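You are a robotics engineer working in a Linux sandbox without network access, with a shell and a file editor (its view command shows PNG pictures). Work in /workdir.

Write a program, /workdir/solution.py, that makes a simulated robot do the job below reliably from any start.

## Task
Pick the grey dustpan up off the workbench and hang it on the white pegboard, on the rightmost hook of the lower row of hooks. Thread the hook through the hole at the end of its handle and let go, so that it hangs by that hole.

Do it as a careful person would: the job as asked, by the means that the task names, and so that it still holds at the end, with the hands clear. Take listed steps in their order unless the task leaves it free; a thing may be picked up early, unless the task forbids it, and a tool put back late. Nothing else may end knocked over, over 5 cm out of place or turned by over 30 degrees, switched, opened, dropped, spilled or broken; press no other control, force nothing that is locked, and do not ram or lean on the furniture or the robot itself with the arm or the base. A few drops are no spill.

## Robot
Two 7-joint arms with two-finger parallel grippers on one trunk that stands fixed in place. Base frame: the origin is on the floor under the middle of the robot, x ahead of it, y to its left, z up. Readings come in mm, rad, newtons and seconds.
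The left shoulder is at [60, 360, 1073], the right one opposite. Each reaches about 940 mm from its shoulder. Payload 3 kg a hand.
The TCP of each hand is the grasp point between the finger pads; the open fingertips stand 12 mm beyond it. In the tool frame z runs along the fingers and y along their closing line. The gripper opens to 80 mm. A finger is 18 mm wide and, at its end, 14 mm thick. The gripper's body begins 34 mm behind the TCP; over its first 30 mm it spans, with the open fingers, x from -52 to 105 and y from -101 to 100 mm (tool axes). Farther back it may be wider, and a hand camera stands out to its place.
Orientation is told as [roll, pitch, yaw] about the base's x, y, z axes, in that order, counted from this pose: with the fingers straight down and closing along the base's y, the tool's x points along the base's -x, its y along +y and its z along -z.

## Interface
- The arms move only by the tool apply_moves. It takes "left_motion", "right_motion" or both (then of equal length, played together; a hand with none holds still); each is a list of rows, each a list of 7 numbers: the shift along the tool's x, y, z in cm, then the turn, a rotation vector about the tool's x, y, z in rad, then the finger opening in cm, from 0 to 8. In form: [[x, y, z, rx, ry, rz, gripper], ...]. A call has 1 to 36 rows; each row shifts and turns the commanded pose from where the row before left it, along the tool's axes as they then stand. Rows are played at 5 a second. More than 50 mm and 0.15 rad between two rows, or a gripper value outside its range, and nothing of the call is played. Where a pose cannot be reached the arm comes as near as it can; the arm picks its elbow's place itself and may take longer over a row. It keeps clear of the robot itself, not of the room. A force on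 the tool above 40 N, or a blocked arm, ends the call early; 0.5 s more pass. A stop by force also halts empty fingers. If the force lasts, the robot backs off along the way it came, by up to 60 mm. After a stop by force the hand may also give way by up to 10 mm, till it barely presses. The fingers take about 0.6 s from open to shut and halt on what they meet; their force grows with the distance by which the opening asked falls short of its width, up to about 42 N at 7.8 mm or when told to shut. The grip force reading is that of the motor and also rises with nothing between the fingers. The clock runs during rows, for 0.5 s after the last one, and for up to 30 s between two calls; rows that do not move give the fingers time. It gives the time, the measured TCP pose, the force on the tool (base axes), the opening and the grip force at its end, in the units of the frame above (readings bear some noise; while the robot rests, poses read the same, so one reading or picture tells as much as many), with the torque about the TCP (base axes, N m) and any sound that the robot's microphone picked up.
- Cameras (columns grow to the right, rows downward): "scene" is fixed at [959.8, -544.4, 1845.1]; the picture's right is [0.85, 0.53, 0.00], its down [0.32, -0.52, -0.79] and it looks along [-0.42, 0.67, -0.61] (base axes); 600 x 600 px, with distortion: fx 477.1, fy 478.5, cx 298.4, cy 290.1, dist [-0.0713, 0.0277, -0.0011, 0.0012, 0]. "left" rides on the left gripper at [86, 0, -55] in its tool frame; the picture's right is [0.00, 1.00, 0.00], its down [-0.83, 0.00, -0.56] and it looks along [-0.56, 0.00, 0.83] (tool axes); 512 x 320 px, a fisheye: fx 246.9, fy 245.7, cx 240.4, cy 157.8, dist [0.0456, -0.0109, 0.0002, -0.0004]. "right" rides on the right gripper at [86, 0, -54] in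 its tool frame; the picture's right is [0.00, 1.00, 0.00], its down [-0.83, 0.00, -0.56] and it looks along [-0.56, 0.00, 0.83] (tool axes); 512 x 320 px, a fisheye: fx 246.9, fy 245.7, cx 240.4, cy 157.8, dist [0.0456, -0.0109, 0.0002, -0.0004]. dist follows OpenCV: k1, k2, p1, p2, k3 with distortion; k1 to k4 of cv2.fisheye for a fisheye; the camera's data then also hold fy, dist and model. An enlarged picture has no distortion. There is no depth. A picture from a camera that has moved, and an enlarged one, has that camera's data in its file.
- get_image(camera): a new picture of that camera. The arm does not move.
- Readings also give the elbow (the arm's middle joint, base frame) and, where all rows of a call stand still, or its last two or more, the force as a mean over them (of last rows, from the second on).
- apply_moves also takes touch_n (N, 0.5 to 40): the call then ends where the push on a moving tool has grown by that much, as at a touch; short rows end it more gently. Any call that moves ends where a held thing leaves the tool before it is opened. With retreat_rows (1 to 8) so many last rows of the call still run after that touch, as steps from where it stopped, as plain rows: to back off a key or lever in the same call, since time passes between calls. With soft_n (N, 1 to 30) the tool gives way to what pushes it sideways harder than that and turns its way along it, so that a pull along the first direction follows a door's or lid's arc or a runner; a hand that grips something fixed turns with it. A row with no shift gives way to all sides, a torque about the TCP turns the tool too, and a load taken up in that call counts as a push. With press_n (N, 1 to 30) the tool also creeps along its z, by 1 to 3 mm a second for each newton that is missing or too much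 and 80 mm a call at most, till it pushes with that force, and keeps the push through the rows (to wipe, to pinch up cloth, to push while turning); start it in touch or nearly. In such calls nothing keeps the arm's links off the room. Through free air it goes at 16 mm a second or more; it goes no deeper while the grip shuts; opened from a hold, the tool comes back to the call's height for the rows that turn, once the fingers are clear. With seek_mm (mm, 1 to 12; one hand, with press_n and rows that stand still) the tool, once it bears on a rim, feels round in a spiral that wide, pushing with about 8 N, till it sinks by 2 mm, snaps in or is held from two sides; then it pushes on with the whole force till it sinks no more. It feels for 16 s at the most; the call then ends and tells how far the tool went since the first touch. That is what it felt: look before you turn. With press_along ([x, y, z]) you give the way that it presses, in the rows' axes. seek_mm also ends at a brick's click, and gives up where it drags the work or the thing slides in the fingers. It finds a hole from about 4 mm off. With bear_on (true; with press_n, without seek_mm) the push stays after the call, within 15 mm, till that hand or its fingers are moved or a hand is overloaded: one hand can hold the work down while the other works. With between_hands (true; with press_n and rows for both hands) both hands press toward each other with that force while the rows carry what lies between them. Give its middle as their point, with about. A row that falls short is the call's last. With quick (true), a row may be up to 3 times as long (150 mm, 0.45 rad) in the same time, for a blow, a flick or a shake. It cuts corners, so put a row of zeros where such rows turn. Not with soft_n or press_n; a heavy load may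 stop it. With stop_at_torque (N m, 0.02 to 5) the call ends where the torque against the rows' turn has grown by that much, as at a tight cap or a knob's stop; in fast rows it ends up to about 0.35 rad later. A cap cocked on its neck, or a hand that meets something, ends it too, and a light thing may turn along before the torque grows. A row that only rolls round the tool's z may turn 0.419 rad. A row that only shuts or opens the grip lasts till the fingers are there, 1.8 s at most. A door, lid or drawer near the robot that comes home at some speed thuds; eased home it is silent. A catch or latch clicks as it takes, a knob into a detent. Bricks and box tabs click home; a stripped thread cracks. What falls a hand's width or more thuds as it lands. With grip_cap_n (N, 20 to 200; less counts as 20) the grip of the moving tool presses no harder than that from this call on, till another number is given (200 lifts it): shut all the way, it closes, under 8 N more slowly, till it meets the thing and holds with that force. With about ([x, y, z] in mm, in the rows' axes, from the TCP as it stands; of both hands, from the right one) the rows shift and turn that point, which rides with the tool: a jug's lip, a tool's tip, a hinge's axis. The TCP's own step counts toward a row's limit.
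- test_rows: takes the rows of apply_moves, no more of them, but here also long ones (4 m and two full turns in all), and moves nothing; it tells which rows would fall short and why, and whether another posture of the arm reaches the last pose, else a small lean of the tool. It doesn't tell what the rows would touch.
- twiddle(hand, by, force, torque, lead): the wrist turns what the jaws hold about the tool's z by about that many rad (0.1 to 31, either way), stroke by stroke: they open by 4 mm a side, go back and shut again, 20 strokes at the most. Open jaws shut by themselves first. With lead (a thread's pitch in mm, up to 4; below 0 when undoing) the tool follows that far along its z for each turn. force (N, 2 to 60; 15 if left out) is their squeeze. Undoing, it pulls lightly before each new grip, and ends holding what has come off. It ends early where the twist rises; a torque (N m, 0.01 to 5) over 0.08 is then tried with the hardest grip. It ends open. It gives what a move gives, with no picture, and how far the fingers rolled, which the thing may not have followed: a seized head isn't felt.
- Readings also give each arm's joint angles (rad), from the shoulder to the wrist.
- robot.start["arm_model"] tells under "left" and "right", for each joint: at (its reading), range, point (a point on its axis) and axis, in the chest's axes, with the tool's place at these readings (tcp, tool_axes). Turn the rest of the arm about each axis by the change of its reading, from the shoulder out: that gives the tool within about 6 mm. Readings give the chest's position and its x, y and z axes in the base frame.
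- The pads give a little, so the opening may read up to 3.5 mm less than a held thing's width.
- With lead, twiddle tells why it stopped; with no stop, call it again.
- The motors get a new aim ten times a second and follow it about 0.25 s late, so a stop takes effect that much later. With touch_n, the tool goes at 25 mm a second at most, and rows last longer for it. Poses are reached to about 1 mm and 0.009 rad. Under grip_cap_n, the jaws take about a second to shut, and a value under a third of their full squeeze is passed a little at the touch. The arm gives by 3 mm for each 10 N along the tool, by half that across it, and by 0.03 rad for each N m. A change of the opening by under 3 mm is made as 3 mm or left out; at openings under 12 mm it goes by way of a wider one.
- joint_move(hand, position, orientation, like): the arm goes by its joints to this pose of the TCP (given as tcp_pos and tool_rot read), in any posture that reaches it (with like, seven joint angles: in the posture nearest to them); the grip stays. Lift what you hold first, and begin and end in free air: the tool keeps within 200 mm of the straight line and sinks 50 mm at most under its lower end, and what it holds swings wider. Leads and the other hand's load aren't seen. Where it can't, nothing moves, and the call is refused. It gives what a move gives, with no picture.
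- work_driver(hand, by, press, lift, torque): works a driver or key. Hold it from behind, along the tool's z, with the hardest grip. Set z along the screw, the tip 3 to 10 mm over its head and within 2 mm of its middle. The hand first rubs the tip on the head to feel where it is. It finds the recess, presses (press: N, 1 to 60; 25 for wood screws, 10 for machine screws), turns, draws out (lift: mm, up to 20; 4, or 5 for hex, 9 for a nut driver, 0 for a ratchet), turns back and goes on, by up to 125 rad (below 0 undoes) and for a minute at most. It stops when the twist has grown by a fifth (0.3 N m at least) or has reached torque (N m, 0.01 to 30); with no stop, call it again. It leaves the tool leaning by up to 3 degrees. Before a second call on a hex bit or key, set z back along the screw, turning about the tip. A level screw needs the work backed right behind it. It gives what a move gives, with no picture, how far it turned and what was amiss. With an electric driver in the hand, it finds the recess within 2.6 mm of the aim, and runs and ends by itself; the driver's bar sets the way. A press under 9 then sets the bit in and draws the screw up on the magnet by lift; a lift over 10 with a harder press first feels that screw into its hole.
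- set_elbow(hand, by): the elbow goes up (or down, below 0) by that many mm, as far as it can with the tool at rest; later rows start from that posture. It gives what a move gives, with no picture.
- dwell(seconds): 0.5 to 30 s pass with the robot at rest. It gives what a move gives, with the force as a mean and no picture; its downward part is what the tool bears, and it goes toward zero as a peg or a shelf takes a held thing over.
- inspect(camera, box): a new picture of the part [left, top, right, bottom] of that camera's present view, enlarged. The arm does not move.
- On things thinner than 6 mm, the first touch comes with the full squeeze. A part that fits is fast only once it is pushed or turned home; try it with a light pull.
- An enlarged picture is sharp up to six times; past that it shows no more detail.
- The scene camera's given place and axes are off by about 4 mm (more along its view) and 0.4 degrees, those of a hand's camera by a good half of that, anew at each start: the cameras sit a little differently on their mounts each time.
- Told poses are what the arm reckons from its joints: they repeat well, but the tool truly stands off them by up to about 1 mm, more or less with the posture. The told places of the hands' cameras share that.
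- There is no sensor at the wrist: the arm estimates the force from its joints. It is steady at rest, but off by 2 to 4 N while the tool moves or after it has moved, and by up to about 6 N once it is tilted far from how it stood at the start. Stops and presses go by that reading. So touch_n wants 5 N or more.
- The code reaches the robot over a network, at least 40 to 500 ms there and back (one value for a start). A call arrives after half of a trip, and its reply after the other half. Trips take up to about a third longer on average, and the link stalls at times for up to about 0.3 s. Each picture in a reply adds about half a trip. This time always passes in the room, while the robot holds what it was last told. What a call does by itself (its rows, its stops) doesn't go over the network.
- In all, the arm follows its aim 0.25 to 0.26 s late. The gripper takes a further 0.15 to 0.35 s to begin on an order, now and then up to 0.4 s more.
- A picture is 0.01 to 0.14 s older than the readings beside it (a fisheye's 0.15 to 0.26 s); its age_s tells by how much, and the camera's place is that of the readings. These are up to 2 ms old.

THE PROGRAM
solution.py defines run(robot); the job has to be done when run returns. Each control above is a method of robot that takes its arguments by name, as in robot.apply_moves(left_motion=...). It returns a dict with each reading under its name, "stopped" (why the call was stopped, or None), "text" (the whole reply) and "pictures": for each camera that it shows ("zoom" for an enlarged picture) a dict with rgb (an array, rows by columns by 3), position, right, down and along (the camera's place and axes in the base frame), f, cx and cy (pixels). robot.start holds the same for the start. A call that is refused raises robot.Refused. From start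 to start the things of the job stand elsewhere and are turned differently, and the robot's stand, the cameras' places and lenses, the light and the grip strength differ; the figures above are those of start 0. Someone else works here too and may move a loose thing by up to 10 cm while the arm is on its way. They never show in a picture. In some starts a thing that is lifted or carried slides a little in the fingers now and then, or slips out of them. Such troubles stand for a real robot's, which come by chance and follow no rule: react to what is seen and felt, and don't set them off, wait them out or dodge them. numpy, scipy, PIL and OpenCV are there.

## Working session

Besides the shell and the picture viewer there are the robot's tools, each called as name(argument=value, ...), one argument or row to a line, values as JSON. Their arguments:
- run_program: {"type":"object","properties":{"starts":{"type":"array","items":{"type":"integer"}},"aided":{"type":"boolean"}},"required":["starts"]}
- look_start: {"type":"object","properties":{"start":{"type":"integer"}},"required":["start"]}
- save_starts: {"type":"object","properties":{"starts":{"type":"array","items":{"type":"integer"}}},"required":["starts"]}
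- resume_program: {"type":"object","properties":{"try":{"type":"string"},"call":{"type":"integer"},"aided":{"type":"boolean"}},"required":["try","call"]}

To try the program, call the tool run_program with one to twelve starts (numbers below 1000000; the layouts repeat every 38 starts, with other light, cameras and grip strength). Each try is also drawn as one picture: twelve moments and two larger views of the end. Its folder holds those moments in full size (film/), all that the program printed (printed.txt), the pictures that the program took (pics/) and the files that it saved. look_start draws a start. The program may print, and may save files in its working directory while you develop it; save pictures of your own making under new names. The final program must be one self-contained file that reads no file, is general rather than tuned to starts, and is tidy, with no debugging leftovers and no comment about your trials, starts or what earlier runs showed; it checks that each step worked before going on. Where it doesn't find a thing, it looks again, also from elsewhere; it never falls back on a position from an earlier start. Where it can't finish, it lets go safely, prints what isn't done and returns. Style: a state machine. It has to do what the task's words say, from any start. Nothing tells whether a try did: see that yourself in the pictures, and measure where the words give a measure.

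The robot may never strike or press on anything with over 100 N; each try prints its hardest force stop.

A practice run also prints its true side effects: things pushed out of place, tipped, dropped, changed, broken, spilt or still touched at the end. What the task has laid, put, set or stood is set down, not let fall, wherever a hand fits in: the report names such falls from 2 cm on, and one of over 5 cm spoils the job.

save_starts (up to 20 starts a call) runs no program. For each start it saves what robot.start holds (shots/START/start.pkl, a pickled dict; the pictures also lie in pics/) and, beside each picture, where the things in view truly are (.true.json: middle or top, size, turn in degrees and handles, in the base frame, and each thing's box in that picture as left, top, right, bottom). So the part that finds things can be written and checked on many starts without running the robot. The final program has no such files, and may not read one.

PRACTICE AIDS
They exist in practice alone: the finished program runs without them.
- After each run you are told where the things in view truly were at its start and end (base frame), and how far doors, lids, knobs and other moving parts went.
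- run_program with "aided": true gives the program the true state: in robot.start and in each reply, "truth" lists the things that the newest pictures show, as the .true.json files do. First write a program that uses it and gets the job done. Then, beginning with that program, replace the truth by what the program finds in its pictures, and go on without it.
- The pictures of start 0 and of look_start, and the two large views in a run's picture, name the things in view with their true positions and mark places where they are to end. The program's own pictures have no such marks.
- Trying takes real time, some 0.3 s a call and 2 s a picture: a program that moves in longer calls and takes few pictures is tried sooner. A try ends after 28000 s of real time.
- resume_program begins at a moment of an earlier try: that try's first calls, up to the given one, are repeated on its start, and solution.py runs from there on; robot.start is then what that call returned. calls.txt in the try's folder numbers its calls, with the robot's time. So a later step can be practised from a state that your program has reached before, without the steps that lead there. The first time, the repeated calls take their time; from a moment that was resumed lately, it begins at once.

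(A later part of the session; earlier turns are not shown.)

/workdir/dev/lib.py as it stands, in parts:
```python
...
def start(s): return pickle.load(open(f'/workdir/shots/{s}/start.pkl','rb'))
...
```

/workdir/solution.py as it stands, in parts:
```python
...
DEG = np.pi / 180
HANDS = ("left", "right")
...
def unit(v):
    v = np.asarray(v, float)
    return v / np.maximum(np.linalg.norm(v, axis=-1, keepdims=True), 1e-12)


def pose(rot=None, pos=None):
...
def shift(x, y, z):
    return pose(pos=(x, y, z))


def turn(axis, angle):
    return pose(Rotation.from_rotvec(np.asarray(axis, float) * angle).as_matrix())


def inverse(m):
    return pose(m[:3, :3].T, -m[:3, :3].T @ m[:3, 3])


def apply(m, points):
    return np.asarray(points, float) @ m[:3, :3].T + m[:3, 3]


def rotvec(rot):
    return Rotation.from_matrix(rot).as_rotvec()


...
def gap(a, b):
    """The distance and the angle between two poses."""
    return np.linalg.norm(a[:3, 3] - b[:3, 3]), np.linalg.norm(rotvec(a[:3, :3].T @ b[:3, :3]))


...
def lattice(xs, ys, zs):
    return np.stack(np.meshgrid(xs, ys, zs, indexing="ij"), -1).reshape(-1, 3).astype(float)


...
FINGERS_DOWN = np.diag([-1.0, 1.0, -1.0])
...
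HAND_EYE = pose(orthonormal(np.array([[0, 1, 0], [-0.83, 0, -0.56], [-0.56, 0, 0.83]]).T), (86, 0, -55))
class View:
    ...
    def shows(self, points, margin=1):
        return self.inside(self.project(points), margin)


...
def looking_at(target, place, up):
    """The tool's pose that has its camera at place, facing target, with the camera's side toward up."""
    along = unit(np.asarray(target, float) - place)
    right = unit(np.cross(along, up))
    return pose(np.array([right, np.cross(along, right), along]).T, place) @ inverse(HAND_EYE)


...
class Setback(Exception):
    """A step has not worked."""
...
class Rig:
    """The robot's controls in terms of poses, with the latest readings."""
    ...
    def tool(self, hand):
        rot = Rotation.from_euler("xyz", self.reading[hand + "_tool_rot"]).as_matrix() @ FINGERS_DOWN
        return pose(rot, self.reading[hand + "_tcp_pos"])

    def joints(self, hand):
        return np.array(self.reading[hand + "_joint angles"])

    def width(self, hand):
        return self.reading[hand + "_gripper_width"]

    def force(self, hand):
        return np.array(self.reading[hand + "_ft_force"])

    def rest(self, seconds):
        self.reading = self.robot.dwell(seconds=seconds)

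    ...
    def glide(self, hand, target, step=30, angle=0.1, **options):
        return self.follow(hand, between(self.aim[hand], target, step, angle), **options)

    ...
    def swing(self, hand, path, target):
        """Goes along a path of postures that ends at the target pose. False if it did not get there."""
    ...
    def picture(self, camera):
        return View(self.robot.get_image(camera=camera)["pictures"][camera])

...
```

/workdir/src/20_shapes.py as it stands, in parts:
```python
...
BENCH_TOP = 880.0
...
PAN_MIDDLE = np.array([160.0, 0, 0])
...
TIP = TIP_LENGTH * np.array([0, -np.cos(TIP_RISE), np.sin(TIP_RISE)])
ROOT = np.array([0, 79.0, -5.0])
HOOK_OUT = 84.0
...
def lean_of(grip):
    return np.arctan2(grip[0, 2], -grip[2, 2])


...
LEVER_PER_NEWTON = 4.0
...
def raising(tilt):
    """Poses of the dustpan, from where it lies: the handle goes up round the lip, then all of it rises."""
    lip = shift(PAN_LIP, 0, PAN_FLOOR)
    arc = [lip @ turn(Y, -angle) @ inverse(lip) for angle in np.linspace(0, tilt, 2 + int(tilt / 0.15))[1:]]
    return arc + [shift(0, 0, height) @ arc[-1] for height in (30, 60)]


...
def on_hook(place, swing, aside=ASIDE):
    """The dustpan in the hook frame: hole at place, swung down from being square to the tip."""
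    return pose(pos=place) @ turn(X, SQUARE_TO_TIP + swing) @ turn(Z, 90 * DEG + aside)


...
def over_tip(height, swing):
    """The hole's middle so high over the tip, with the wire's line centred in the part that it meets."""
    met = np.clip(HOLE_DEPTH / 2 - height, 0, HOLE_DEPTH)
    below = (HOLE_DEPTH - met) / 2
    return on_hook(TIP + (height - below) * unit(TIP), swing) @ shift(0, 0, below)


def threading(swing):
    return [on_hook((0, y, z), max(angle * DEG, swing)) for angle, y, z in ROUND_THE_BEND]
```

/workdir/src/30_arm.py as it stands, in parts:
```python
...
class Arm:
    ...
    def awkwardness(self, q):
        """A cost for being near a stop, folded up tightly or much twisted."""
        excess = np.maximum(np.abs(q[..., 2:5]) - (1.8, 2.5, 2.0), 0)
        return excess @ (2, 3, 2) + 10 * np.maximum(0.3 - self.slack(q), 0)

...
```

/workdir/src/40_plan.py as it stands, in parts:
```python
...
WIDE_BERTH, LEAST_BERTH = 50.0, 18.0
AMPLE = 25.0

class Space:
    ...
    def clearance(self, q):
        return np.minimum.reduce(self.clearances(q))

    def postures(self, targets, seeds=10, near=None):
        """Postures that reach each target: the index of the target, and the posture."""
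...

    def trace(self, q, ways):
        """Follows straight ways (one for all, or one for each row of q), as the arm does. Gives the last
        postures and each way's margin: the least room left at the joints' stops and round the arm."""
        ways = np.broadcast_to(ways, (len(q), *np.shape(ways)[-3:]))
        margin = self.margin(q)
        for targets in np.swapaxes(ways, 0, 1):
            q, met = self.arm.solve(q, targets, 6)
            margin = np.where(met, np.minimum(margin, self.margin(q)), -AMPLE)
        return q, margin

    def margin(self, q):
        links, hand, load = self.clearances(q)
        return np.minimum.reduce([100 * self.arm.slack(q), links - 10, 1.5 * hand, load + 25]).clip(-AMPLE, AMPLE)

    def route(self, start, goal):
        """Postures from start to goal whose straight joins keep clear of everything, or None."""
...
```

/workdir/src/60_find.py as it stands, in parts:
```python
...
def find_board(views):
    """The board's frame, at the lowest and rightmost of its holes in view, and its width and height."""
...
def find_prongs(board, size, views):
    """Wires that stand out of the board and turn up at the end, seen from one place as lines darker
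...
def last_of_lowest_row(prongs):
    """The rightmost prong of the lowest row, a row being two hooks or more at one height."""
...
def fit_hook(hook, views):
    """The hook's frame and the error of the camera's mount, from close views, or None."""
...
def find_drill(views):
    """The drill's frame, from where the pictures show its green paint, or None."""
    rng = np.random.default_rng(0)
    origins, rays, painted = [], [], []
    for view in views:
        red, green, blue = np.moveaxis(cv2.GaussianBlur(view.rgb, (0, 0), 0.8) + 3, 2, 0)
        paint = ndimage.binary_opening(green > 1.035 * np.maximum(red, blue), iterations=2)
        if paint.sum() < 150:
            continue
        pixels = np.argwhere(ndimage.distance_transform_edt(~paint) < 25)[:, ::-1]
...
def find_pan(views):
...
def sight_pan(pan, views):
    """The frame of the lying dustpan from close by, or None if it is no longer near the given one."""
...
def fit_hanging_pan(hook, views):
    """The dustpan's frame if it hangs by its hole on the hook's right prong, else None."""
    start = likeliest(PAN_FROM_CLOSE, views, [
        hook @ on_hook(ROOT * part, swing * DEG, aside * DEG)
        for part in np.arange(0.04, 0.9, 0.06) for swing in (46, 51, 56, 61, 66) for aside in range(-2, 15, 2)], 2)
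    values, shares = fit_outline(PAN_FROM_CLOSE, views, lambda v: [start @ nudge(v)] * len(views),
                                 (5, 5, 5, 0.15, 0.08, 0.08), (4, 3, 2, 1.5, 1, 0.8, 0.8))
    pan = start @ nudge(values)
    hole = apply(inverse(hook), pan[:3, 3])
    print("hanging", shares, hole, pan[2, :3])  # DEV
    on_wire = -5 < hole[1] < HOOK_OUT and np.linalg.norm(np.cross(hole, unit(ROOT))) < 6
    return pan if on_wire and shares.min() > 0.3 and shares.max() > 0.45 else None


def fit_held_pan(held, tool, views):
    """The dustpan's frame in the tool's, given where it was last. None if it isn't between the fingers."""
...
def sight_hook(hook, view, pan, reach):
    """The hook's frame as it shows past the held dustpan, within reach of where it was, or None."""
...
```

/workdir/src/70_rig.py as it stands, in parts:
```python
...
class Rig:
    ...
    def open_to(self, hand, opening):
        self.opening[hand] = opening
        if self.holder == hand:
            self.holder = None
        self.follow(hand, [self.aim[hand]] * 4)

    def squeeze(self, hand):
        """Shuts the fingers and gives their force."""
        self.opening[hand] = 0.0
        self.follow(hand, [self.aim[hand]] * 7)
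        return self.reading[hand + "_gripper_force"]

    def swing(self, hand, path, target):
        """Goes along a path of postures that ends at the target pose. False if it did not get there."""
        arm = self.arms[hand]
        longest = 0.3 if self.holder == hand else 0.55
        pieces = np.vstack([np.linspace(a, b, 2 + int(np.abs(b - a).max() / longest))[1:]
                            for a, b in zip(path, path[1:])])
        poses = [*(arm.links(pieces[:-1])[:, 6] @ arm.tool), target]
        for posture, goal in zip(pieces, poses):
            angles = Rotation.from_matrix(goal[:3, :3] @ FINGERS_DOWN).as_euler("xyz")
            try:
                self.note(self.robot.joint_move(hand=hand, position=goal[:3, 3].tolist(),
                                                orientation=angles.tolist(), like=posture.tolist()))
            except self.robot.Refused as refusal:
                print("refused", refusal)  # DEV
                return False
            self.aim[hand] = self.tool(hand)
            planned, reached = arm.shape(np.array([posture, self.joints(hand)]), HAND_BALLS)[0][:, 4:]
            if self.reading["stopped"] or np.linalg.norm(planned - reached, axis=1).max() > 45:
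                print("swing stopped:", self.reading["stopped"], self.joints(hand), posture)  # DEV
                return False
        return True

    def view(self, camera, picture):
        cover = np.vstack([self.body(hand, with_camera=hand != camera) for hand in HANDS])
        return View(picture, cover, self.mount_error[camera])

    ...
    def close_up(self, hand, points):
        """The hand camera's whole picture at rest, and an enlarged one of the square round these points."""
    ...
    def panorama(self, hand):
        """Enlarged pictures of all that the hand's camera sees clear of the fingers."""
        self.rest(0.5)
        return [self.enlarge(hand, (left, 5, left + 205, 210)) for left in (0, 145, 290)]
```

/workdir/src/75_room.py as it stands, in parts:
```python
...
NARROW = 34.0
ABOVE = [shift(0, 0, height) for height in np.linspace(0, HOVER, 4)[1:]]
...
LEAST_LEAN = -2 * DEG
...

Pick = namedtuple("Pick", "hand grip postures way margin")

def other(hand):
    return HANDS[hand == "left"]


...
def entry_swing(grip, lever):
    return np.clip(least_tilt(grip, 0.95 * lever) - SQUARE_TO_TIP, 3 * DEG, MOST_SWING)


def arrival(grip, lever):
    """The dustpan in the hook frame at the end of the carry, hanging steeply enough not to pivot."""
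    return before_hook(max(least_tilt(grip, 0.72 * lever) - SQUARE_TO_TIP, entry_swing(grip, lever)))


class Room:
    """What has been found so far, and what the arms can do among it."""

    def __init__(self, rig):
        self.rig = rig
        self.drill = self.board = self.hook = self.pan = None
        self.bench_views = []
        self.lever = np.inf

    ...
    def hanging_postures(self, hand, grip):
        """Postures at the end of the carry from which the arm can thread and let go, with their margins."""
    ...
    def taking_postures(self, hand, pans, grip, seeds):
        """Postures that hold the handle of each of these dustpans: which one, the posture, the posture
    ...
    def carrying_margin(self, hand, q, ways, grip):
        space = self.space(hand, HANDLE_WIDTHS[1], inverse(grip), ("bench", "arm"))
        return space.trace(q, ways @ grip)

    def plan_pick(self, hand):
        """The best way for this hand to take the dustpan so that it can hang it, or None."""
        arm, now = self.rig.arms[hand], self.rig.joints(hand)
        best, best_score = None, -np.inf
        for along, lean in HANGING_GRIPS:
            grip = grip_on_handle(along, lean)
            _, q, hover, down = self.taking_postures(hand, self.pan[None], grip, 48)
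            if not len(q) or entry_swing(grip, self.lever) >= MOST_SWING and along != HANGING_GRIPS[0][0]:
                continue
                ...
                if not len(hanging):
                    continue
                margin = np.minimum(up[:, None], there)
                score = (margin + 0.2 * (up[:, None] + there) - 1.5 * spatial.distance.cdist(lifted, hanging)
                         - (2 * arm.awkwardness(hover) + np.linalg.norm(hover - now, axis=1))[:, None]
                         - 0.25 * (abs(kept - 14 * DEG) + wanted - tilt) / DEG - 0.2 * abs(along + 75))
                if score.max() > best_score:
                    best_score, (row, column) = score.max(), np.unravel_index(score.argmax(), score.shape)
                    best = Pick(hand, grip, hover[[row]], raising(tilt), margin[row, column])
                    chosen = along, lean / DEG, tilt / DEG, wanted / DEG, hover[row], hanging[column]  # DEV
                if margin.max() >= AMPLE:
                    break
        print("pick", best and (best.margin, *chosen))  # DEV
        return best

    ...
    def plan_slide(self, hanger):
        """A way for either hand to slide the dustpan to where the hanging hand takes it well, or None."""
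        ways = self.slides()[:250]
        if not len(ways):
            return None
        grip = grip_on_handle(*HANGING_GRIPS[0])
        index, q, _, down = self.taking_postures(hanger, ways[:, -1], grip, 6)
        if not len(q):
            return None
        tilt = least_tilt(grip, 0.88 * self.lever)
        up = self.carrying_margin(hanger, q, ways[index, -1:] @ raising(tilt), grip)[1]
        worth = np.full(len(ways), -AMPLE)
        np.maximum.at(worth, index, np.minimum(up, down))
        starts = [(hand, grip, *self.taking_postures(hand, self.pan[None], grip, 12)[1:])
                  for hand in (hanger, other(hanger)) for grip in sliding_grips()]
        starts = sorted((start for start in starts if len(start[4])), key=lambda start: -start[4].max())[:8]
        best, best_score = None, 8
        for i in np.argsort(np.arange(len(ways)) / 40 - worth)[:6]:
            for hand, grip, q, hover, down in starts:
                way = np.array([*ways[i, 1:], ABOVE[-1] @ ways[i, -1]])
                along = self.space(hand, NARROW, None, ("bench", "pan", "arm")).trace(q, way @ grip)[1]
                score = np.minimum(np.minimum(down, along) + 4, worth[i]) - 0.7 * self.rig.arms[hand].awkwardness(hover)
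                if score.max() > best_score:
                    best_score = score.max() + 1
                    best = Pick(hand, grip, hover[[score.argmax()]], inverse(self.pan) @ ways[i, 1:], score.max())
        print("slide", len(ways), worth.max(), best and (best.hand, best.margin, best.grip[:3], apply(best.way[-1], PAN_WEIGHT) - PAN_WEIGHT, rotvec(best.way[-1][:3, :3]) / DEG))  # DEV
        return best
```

```bash
cd /workdir && cat > src/80_job.py <<'E'


# ------------------------------------------------------------------ the job

MOST_VISITS = 8
PARKING = {"left": pose(FINGERS_DOWN, (330, 400, 1450)), "right": pose(FINGERS_DOWN, (330, -440, 1450))}

# Where to look for the board (hand, heading in degrees), for its hooks (camera's place in the board
# frame), at the hook (bearing and elevation in degrees) and for the dustpan (x, y on the bench).
GLANCES = [("left", 15), ("left", 55), ("left", -25), ("right", 0), ("right", -45), ("left", 90)]
STATIONS = [(-205, -383, 182), (-290, -350, 215), (-150, -330, 230), (-230, -440, 150)]
BEARINGS = [(-40, 20), (35, 25), (-15, 55), (20, 45), (-30, 40), (25, 5), (-25, 5)]
LOOKOUTS = [(480, 0), (400, -330), (480, 300), (680, -250), (720, 100)]

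HOOK_MIDDLE = np.array([-11.0, 30, 3])
ROUND_THE_HOOK = lattice([-45, 25], [-25, HOOK_OUT], [-20, 32])
ROUND_THE_HOLE = lattice([20, -40], [-30, 30], [0])
ROUND_THE_HANDLE = lattice([25, -130], [-20, 20], [0])


class Job:
    """The state machine. Each state does one step, checks it and returns the next state."""

    def __init__(self, robot):
        self.rig = Rig(robot)
        self.room = Room(self.rig)
        self.visits = Counter()
        self.hanger = self.pick = self.held = self.swing = None
        self.trail = []
        self.misses = 0
        self.trouble = ""

    def run(self):
        state = self.survey
        while state:
            self.visits[state] += 1
            if self.visits[state] > MOST_VISITS:
                state = self.give_up
            print("==", state.__name__, self.rig.reading["time_s"])  # DEV
            try:
                state = state()
            except Setback as setback:
                self.trouble = str(setback)
                print(f"{state.__name__}: {setback}")
                state = self.after_setback(state, setback)

    def after_setback(self, state, setback):
        if isinstance(setback, Dropped):
            return self.let_go if self.trail else self.recover
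        if self.rig.holder:
            return self.back_out if self.trail else self.put_back
        return {self.measure_hook: self.choose_hook, self.plan: self.seek_pan, self.reach: self.seek_pan,
                self.grasp: self.recover}.get(state, state)

    def nth(self, state, choices):
        """Another of the choices for each visit to a state."""
        return choices[(self.visits[state] - 1) % len(choices)]

    # -------------------------------------------------------------- shared steps

    def travel(self, hand, target, goals=None):
        """Takes the hand through free air to the target, in one of the goal postures if any are given."""
        rig = self.rig
        space = self.room.space(hand, rig.width(hand), self.held if rig.holder == hand else None)
        if goals is None:
            goals = space.best_postures(target, rig.joints(hand))
        for _ in range(3):
            routes = (space.route(rig.joints(hand), goal) for goal in goals[:3])
            path = next((path for path in routes if path is not None), None)
            if path is None:
                break
            if rig.swing(hand, path, target):
                return
        raise Setback(f"the {hand} arm found no free way")

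    def park(self, hand):
        if gap(self.rig.aim[hand], PARKING[hand])[0] > 20:
            self.travel(hand, PARKING[hand])

    def study_bench(self, views):
        room = self.room
        if room.drill is None:
            room.drill = find_drill(views)
        pan = find_pan(views)
        if pan is not None:
            room.pan = pan
            room.bench_views.extend(views)
        return pan is not None

    def study_board(self, views):
        """Finds the board with its lower right corner, and gives its size."""
        found = find_board(views)
        if found is None:
            raise Setback("the pegboard is not in view")
        board, *size = found
        past_edges = apply(board, [(70, 0, 150), (-100, 0, -50)])
        if not np.any([view.shows(past_edges) for view in views], 0).all():
            raise Setback("the pegboard's lower right corner is not in view")
        self.room.board = board
        return size

    def sight_lying(self, hand):
        """Looks at the handle from close by, and gives how far the dustpan is from where it was."""
        room = self.room
        pan = sight_pan(room.pan, self.rig.close_up(hand, apply(room.pan, ROUND_THE_HANDLE)))
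        if pan is None:
            raise Setback("the dustpan is no longer where it was")
        moved, room.pan = gap(room.pan, pan), pan
        print("moved", moved)  # DEV
        return moved

    def sight_held(self):
        """Looks how the dustpan sits in the fingers, and gives the enlarged picture."""
        rig, hand = self.rig, self.hanger
        views = rig.close_up(hand, apply(rig.tool(hand) @ self.held, ROUND_THE_HOLE))
        held = fit_held_pan(self.held, rig.tool(hand), views)
        if held is None:
            raise Setback("the handle's hole is not in view")
        self.held = held
        print("  grip", inverse(held)[:3, 3], "lean", lean_of(inverse(held)) / DEG, "hole", apply(inverse(self.room.hook) @ rig.tool(hand), held[:3, 3]), "F", rig.force(hand) @ self.room.hook[:3, :3])  # DEV
        return views[-1]

    def at_hook(self):
        """The held dustpan in the hook frame."""
        return inverse(self.room.hook) @ self.rig.tool(self.hanger) @ self.held

    def ease(self, pans, step):
        """Takes the held dustpan gently through these poses in the hook frame, noting the way back."""
        rig, hand = self.rig, self.hanger
        targets = self.room.hook @ np.reshape(pans, (-1, 4, 4)) @ inverse(self.held)
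        self.trail.extend(targets)
        if not rig.glide(hand, targets, step, step / 75, touch_n=15):
            del self.trail[np.argmin([gap(way, rig.tool(hand))[0] for way in self.trail]) + 1:]
            raise Setback("the dustpan met something at the hook")

    def release(self, hand):
        """Opens the fingers round the handle of the lying dustpan and raises them."""
        self.rig.open_to(hand, NARROW)
        self.rig.glide(hand, ABOVE[-1] @ self.rig.aim[hand], 20, touch_n=15)

    # -------------------------------------------------------------- states: finding the hook

    def survey(self):
        pictures = self.rig.robot.start["pictures"]
        self.study_bench([self.rig.view(camera, pictures[camera]) for camera in ("scene", *HANDS)])
        return self.seek_board

    def seek_board(self):
        rig = self.rig
        hand, heading = self.nth(self.seek_board, GLANCES)
        self.travel(hand, pose(pos=rig.aim[hand][:3, 3]) @ turn(Z, heading * DEG) @ turn(Y, -45 * DEG) @ pose(FINGERS_DOWN))
        views = rig.panorama(hand)
        if self.room.drill is None:
            self.room.drill = find_drill(views)
        self.study_board(views)
        return self.get_ready

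    def get_ready(self):
        rig, corner = self.rig, self.room.board[:3, 3]
        self.hanger = min(HANDS, key=lambda hand: np.linalg.norm(rig.arms[hand].shoulder - corner))
        self.park(other(self.hanger))
        self.room.lever = LEVER_PER_NEWTON * FULL_PER_EMPTY_GRIP * rig.squeeze(self.hanger)
        print("lever", self.room.lever, self.hanger)  # DEV
        rig.open_to(self.hanger, 80)
        return self.choose_hook

    def choose_hook(self):
        room, views = self.room, []
        eye = apply(room.board, self.nth(self.choose_hook, STATIONS))
        for elevation in (-5 * DEG, 28 * DEG):
            ahead = room.board[:3, :3] @ (0, np.cos(elevation), np.sin(elevation))
            self.travel(self.hanger, looking_at(eye + ahead, eye, -Z))
            views += self.rig.panorama(self.hanger)
        size = self.study_board(views)
        prongs = find_prongs(room.board, size, views)
        print("prongs", size, prongs.round().tolist())  # DEV
        bend = last_of_lowest_row(prongs)
        if bend is None:
            raise Setback("no row of hooks is in view")
        room.hook = room.board @ shift(*bend)
        return self.measure_hook

    def measure_hook(self):
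        rig, room, hand = self.rig, self.room, self.hanger
        middle, views = apply(room.hook, HOOK_MIDDLE), []
        rig.mount_error[hand] = np.eye(4)
        for bearing, elevation in BEARINGS:
            eye = apply(room.hook @ shift(*HOOK_MIDDLE) @ turn(Z, bearing * DEG) @ turn(X, -elevation * DEG), -175 * Y)
            target = looking_at(middle, eye, Z)
            goals = room.space(hand, rig.width(hand)).best_postures(target, rig.joints(hand))
            if len(goals) and len(views) < 3:
                self.travel(hand, target, goals)
                views.append(rig.close_up(hand, apply(room.hook, ROUND_THE_HOOK))[-1])
        found = fit_hook(room.hook, views) if len(views) > 1 else None
        if found is None:
            raise Setback("the hook does not show clearly from close by")
        room.hook, rig.mount_error[hand] = found
        room.board = room.hook @ shift(*apply(inverse(room.hook), room.board[:3, 3]) * (1, 0, 1) + HOOK_OUT * Y)
        print("hook at", room.hook[:3, 3], rotvec(room.hook[:3, :3]) / DEG)  # DEV
        return self.seek_pan if room.pan is None else self.plan

    # -------------------------------------------------------------- states: taking the dustpan

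    def seek_pan(self):
        rig, room = self.rig, self.room
        spots = LOOKOUTS if room.pan is None else [apply(room.pan, -PAN_MIDDLE)[:2], *LOOKOUTS]
        self.misses += 1
        if self.misses > 1:
            spot = np.array([*spots[(self.misses - 2) % len(spots)], BENCH_TOP])
            hand = self.hanger if spot[1] * rig.arms[self.hanger].shoulder[1] > -1e5 else other(self.hanger)
            self.park(other(hand))
            self.travel(hand, *room.lookout(hand, spot))
        rig.rest(0.5)
        if not self.study_bench([rig.picture(camera) for camera in ("scene", *HANDS)]):
            raise Setback("the dustpan is not in view on the bench")
        self.misses = 0
        return self.plan

    def plan(self):
        pick = self.room.plan_pick(self.hanger)
        if (pick is None or pick.margin < ENOUGH) and self.visits[self.slide] < 3:
            pick = self.room.plan_slide(self.hanger) or pick
        if pick is None or pick.margin <= 0:
            raise Setback("the handle is out of reach")
        self.pick = pick
        return self.reach

    def reach(self):
        hand = self.pick.hand
        self.park(other(hand))
        self.rig.open_to(hand, 80)
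        self.travel(hand, ABOVE[-1] @ self.room.pan @ self.pick.grip, self.pick.postures)
        distance, angle = self.sight_lying(hand)
        return self.plan if distance > 15 or angle > 5 * DEG else self.grasp

    def grasp(self):
        rig, room, hand, grip = self.rig, self.room, self.pick.hand, self.pick.grip
        rig.open_to(hand, NARROW)
        if not rig.glide(hand, shift(0, 0, 32) @ room.pan @ grip, 15, touch_n=12):
            raise Setback("the hand met something over the handle")
        self.sight_lying(hand)
        if not rig.glide(hand, [shift(0, 0, height) @ room.pan @ grip for height in (28, 0)], 8, touch_n=12):
            raise Setback("the fingers met something at the handle")
        rig.squeeze(hand)
        if not HANDLE_WIDTHS[0] < rig.width(hand) < HANDLE_WIDTHS[1]:
            raise Setback("the fingers did not close on the handle")
        rig.holder, self.held = hand, inverse(grip)
        return self.lift if self.pick.lifts else self.slide

    def slide(self):
        rig, room, hand = self.rig, self.room, self.pick.hand
        rig.glide(hand, room.pan @ self.pick.way @ self.pick.grip, 10, 0.05, touch_n=12)
        room.pan = rig.tool(hand) @ self.held
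        self.release(hand)
        return self.seek_pan

    def lift(self):
        if not self.rig.glide(self.hanger, self.room.pan @ self.pick.way @ self.pick.grip, 15, 0.05):
            raise Setback("the dustpan met something as it rose")
        self.sight_held()
        return self.carry

    def carry(self):
        room, hand, grip = self.room, self.hanger, inverse(self.held)
        goals, margins = room.hanging_postures(hand, grip)
        if lean_of(grip) < LEAST_LEAN - 3 * DEG or not (margins > 0).any():
            raise Setback("the dustpan cannot be hung as it sits in the fingers")
        worth = (margins - 2 * np.linalg.norm(goals - self.rig.joints(hand), axis=1)
                 - 2 * self.rig.arms[hand].awkwardness(goals))
        print("hang margins", margins.max(), margins[worth.argmax()], goals[worth.argmax()])  # DEV
        self.travel(hand, room.hook @ arrival(grip, room.lever) @ grip, goals[np.argsort(-worth)[:(margins > 0).sum()]])
        return self.align

    # -------------------------------------------------------------- states: hanging it

    def align(self):
        rig, room, hand = self.rig, self.room, self.hanger
        self.sight_held()
        if lean_of(inverse(self.held)) < LEAST_LEAN - 3 * DEG:
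            raise Setback("the dustpan has tipped too far in the fingers")
        self.swing = entry_swing(inverse(self.held), room.lever)
        print("swing", self.swing / DEG)  # DEV
        self.trail = [rig.aim[hand]]
        for height, reach in ((21, 5), (14, 2)):
            self.ease(in_line_with_tip(height, self.swing, self.held), 10)
            zoom = self.sight_held()
            hook = sight_hook(room.hook, zoom, rig.tool(hand) @ self.held, reach)
            if hook is None:
                raise Setback("the hook does not show past the handle")
            print("  hook moved", apply(inverse(room.hook), hook[:3, 3]))  # DEV
            room.hook = hook
        return self.insert

    def insert(self):
        way = [over_tip(height, self.swing) for height in (12, 6, 0, -5)]
        self.ease(way, 3)
        self.sight_held()
        if gap(self.at_hook(), way[-1])[0] > 3.5:
            raise Setback("the hook's tip did not enter the hole")
        return self.thread

    def thread(self):
        self.ease(threading(self.swing)[1:], 3)
        self.sight_held()
        if not on_wire(self.at_hook()[:3, 3], 4):
            raise Setback("the hole did not get round the hook's bend")
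        return self.let_go

    def let_go(self):
        rig, hand = self.rig, self.hanger
        self.trail = []
        for opening in (28, 50):
            rig.open_to(hand, opening)
        back = rig.aim[hand] @ shift(0, 0, -50)
        rig.glide(hand, back, 10, touch_n=15)
        rig.glide(hand, pose(pos=-100 * self.room.hook[:3, 1]) @ rig.aim[hand], 20)
        rig.rest(2)
        return self.check

    def check(self):
        rig, room, hand = self.rig, self.room, self.hanger
        for bearing in (None, -20, 25):
            if bearing is not None:
                eye = apply(room.hook @ turn(Z, bearing * DEG), (0, -330, 30))
                self.travel(hand, looking_at(apply(room.hook, -60 * Z), eye, Z))
            pan = fit_hanging_pan(room.hook, rig.close_up(hand, apply(room.hook, lattice([-60, 60], [0], [30, -130]))))
            if pan is not None:
                room.pan = pan
                return self.finish
        print("check: the dustpan does not hang on the hook")
        return self.seek_pan

    def finish(self):
        try:
            self.park(self.hanger)
        except Setback as setback:
            print(f"finish: {setback}")
        print("Done: the dustpan hangs by its hole on the rightmost hook of the lower row.")

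    # -------------------------------------------------------------- states: after a setback

    def recover(self):
        self.release(self.pick.hand)
        self.rig.open_to(self.pick.hand, 80)
        self.rig.rest(1)
        return self.seek_pan

    def back_out(self):
        self.rig.glide(self.hanger, self.trail[::-1], 4, 0.05)
        self.trail = []
        return self.align if self.visits[self.back_out] % 3 else self.put_back

    def put_back(self):
        self.set_down()
        return self.seek_pan

    def set_down(self):
        """Lays the held dustpan where it was taken from, lip first."""
        rig, room, hand, grip = self.rig, self.room, self.rig.holder, inverse(self.held)
        way = room.pan @ np.array([np.eye(4), *self.pick.way])
        nearest = np.argmin([gap(pan, rig.tool(hand) @ self.held)[0] for pan in way])
        if gap(way[nearest], rig.tool(hand) @ self.held)[0] > 60:
            nearest = len(way) - 1
            self.travel(hand, way[-1] @ grip, room.lowering_postures(hand, grip, way[1:]))
        rig.glide(hand, way[nearest::-1] @ grip, 8, 0.04, touch_n=10)
        self.release(hand)

    def give_up(self):
        try:
            if self.trail:
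                self.back_out()
            if self.rig.holder:
                self.set_down()
        except Setback as setback:
            print(f"give_up: {setback}")
        print(f"Not done: the dustpan is not hung on its hook, as {self.trouble or 'the steps did not hold'}.")


def run(robot):
    np.set_printoptions(precision=2, suppress=True, linewidth=170)  # DEV
    Job(robot).run()
E
python3 - <<'E'
import re
p='/workdir/src/40_plan.py'; s=open(p).read()
s=s.replace('''    def trace(self, q, ways):''','''    def best_postures(self, target, now):
        """The postures that reach the target with room to spare, mild and near ones first."""
        q = self.postures([target], 30, now)[1]
        if not len(q):
            return q
        room = self.clearance(q)
        cost = self.arm.awkwardness(q) + np.linalg.norm(q - now, axis=1) - np.minimum(room, WIDE_BERTH) / 25
        return q[[i for i in np.argsort(cost) if room[i] > 5]]

    def trace(self, q, ways):''')
s=s.replace("AMPLE = 25.0","ENOUGH, AMPLE = 8.0, 25.0")
open(p,'w').write(s)
p='/workdir/src/75_room.py'; s=open(p).read()
s=s.replace('"hand grip postures way margin"','"hand grip postures way margin lifts"')
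s=s.replace("raising(tilt), margin[row, column])","raising(tilt), margin[row, column], True)")
s=s.replace("ways[i, 1:], score.max())","ways[i, 1:], score.max(), False)")
s=s.replace("best, best_score = None, 8","best, best_score = None, ENOUGH")
s=s.replace('''class Room:''','''def in_line_with_tip(height, swing, held):
    """The dustpan in the hook frame, so high over the tip that the hand's camera sees the tip through the hole."""
    level = on_hook(TIP, swing)
    return level @ pose(pos=height * unit((inverse(held) @ HAND_EYE)[:3, 3]) / np.cos(swing))


class Room:''')
s=s.replace('''    def plan_pick(self, hand):''','''    def lowering_postures(self, hand, grip, way):
        """Postures at the end of a lifting way from which the arm can go back along it, the best first."""
        q = self.taking_postures(hand, self.pan[None], grip, 48)[1]
        if not len(q):
            return q
        q, margins = self.carrying_margin(hand, q, way, grip)
        return q[np.argsort(np.linalg.norm(q - self.rig.joints(hand), axis=1) - margins)]

    def lookout(self, hand, spot):
        """A pose, with its postures, from which the hand's camera looks down on a spot of the bench."""
        space, now = self.space(hand, self.rig.width(hand)), self.rig.joints(hand)
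        outward = unit((spot - space.arm.shoulder) * (1, 1, 0))
        for back, height in ((60, 430), (200, 430), (60, 640), (300, 560)):
            target = looking_at(spot, spot - back * outward + height * Z, -outward)
            q = space.best_postures(target, now)
            if len(q):
                break
        return target, q

    def plan_pick(self, hand):''')
open(p,'w').write(s)
p='/workdir/src/20_shapes.py'; s=open(p).read()
s+='''

def on_wire(hole, within):
    """Whether a place in the hook frame lies on the level part of the right prong."""
    return 2 < hole[1] < HOOK_OUT and np.linalg.norm(np.cross(hole, unit(ROOT))) < within
'''
open(p,'w').write(s)
p='/workdir/src/60_find.py'; s=open(p).read()
s=s.replace('''    on_wire = -5 < hole[1] < HOOK_OUT and np.linalg.norm(np.cross(hole, unit(ROOT))) < 6
    return pan if on_wire and''','''    return pan if on_wire(hole, 6) and''')
open(p,'w').write(s)
E
cat src/*.py > solution.py && python3 -c "import solution"
```

```text
(no output)
```

run_program(
  starts=[0],
)

```text
start 0: the program ran to its end; ended at 141 s after 98 calls; force stops 0; side effects: none; picture: runs/022_start0/film.png
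truly, at the start (base frame, mm): dustpan middle [494.0, -1.0, 912.0], turned 106.0 degrees; bottom right pegboard hook top [698.0, 602.0, 1403.0], turned -45.0 degrees
truly, at the end (base frame, mm): dustpan middle [699.0, 569.0, 1244.0], turned -110.0 degrees; bottom right pegboard hook top [698.0, 602.0, 1403.0], turned -45.0 degrees
truly, parts that move: borer feed lever turns from 0 (shut) to 80 (open) degrees: -0 at the start, -0 to -0 on the way, -0 at the end; borer switch turns from -12 (shut) to 12 (open) degrees: -12 at the start, -12 to -12 on the way, -12 at the end; borer spindle slides from 0 (shut) to 55 (open) mm: -0 at the start, -0 to -0 on the way, -0 at the end
== survey 0.0
drill 0.758288125376733
[array([0.13, 0.51, 0.71]), array([0.27, 0.25, 0.38]), array([0.33, 0.44, 0.21])]
== seek_board 0.0
refused it found no way there; nothing moved
refused it found no way there; nothing moved
refused it found no way there; nothing moved
seek_board: the left arm found no free way
== seek_board 5.3
== get_ready 10.0
lever 165.608 left
== choose_hook 19.8
prongs [np.float64(901.5414206522615), np.float64(557.5499134950824)] [[-556.0, -84.0, 286.0], [-334.0, -84.0, 289.0], [-259.0, -84.0, 470.0], [-95.0, -84.0, 291.0], [-90.0, -84.0, 480.0], [-72.0, -84.0, 292.0]]
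== measure_hook 29.2
hook [0.62 0.59] [ 1.31 -2.77 -2.06  0.01 -0.77  2.07 -2.02  0.   -0.    0.    0.14 -0.24 -0.16 -0.14  0.23  0.15]
hook at [ 686.86  574.25 1400.76] [  0.     0.   -44.81]
== plan 55.6
pick (np.float64(25.0), -75, 5.0, np.float64(0.0), 0.0, array([-0.15,  0.48,  1.02,  1.88, -0.44,  0.97, -3.37]), array([-0.59, -0.17,  0.44,  1.5 , -0.28,  1.35, -2.28]))
== reach 55.6
lying [0.68 0.78]
moved (np.float64(6.686201679339212), np.float64(0.004546517363021077))
== grasp 70.5
lying [0.66 0.75]
moved (np.float64(0.851283440216521), np.float64(0.002740382309362838))
== lift 83.5
held 0.7276715172333418
  grip [-75.07   0.47  -9.22] lean 4.6397575759430465 hole [ 405.98 -618.91 -408.24] F [-1.84  0.71 -3.  ]
== carry 86.7
hang margins 25.0 25.0 [-0.59 -0.16  0.44  1.5  -0.28  1.35 -2.29]
== align 95.9
held 0.7804301692679227
  grip [-74.84   1.05  -8.56] lean 4.884581446171539 hole [  0.36 -68.8   62.53] F [-0.29 -0.71 -2.5 ]
swing 3.0
held 0.7784354753890623
  grip [-74.48   0.76  -8.3 ] lean 4.9046949429090185 hole [ -0.19 -15.88  37.2 ] F [ 0.28 -0.   -1.9 ]
sight [0.35] [-0.08  2.31 -1.91] [-0.12 -0.33  0.26]
  hook moved [-0.01 -1.94  1.71]
held 0.7769831036603455
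  grip [-75.12   0.93  -8.38] lean 4.801113906380242 hole [  0.34 -12.55  30.97] F [ 0.14  0.85 -1.8 ]
sight [0.29] [ 0.1 -0.5  0. ] [ 0.07 -0.07  0.33]
  hook moved [ 0.09  0.58 -0.33]
== insert 105.2
held 0.7906755874025768
  grip [-74.77   0.79  -8.4 ] lean 4.736187416734612 hole [ 1.04 -6.36 13.52] F [-0.63  0.78 -1.5 ]
== thread 109.7
held 0.7432765238680906
  grip [-74.34   0.92  -8.6 ] lean 4.767555291198374 hole [ 1.26 13.08 -1.2 ] F [ 0.49 -0.21 -0.2 ]
== let_go 119.5
== check 132.1
hanging [0.61 0.75] [ 0.71 15.84 -2.46] [ 0.98 -0.07  0.19]
== finish 133.4
Done: the dustpan hangs by its hole on the rightmost hook of the lower row.
```

View /workdir/runs/022_start0/film.png

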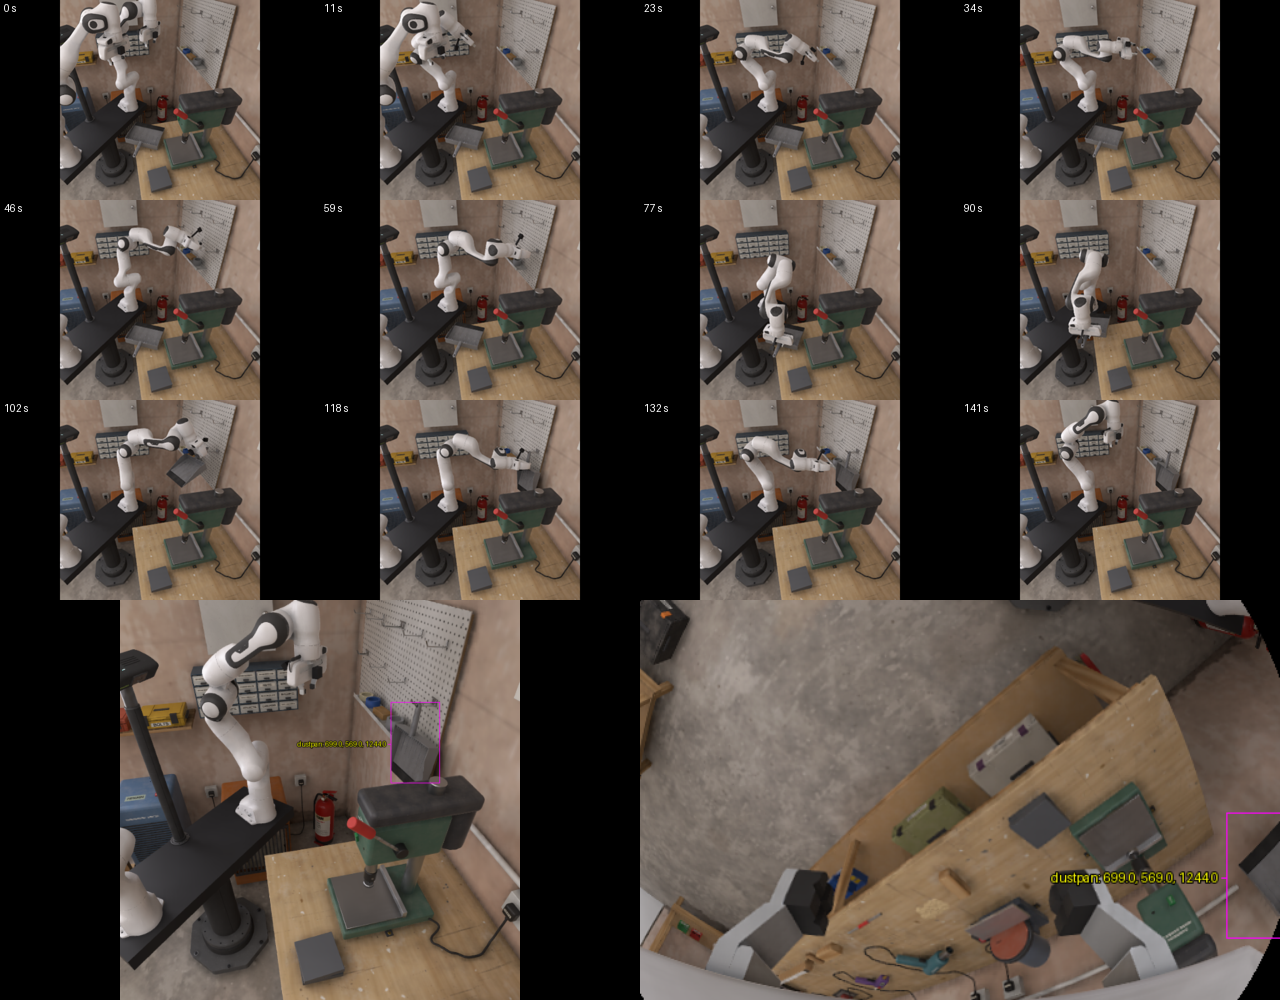

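```bash
cd /workdir && cut -c1-200 runs/022_start0/calls.txt | head -110
```

```text
1 5.3 s joint_move
2 7.4 s joint_move
3 8.8 s joint_move
4 10.0 s dwell
5 10.2 s inspect
6 10.5 s inspect
7 10.9 s inspect
8 12.8 s joint_move
9 14.5 s joint_move
10 17.4 s apply_moves
11 19.8 s apply_moves
12 21.3 s joint_move
13 22.8 s joint_move
14 24.0 s dwell
15 24.2 s inspect
16 24.5 s inspect
17 24.9 s inspect
18 26.5 s joint_move
19 28.0 s joint_move
20 29.2 s dwell
21 29.4 s inspect
22 29.8 s inspect
23 30.1 s inspect
24 34.5 s joint_move
25 36.1 s joint_move
26 37.9 s joint_move
27 39.6 s joint_move
28 41.2 s joint_move
29 42.8 s joint_move
30 44.5 s joint_move
31 45.7 s dwell
32 45.9 s get_image
33 46.3 s inspect
34 49.0 s joint_move
35 50.4 s joint_move
36 52.3 s joint_move
37 54.4 s joint_move
38 55.6 s dwell
39 55.8 s get_image
40 56.1 s inspect
41 58.8 s apply_moves
42 61.8 s joint_move
43 64.7 s joint_move
44 66.6 s joint_move
45 67.9 s joint_move
46 69.3 s joint_move
47 70.5 s dwell
48 70.7 s get_image
49 71.0 s inspect
50 73.6 s apply_moves
51 76.5 s apply_moves
52 77.8 s dwell
53 78.0 s get_image
54 78.4 s inspect
55 80.9 s apply_moves
56 83.5 s apply_moves
57 85.4 s apply_moves
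58 86.7 s dwell
59 86.9 s get_image
60 87.2 s inspect
61 89.7 s joint_move
62 91.7 s joint_move
63 93.1 s joint_move
64 94.5 s joint_move
65 95.9 s joint_move
66 97.1 s dwell
67 97.3 s get_image
68 97.6 s inspect
69 100.9 s apply_moves
70 102.1 s dwell
71 102.3 s get_image
72 102.7 s inspect
73 104.0 s apply_moves
74 105.2 s dwell
75 105.4 s get_image
76 105.9 s inspect
77 108.5 s apply_moves
78 109.7 s dwell
79 109.9 s get_image
80 110.2 s inspect
81 118.3 s apply_moves
82 119.5 s dwell
83 119.8 s get_image
84 120.1 s inspect
85 123.0 s apply_moves
86 124.9 s apply_moves
87 127.7 s apply_moves
88 129.4 s apply_moves
89 132.1 s dwell
90 133.4 s dwell
91 133.6 s get_image
92 133.9 s inspect
93 137.2 s joint_move
94 138.9 s joint_move
95 140.5 s joint_move
```

```bash
cd /workdir && python3 - <<'E'
p='/workdir/src/70_rig.py'; s=open(p).read()
s=s.replace('''                print("refused", refusal)  # DEV
                return False
            self.aim''','''                print("refused", refusal, self.joints(hand), posture)  # DEV
                if not self.glide(hand, goal):
                    return False
            self.aim''')
open(p,'w').write(s)
p='/workdir/src/80_job.py'; s=open(p).read()
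s=s.replace('''            if len(goals) and len(views) < 3:
''','''            print("bearing", bearing, elevation, goals[:1])  # DEV
            if len(goals) and len(views) < 3:
''')
open(p,'w').write(s)
E
cat src/*.py > solution.py && python3 -c "import solution"
```

```text
(no output)
```

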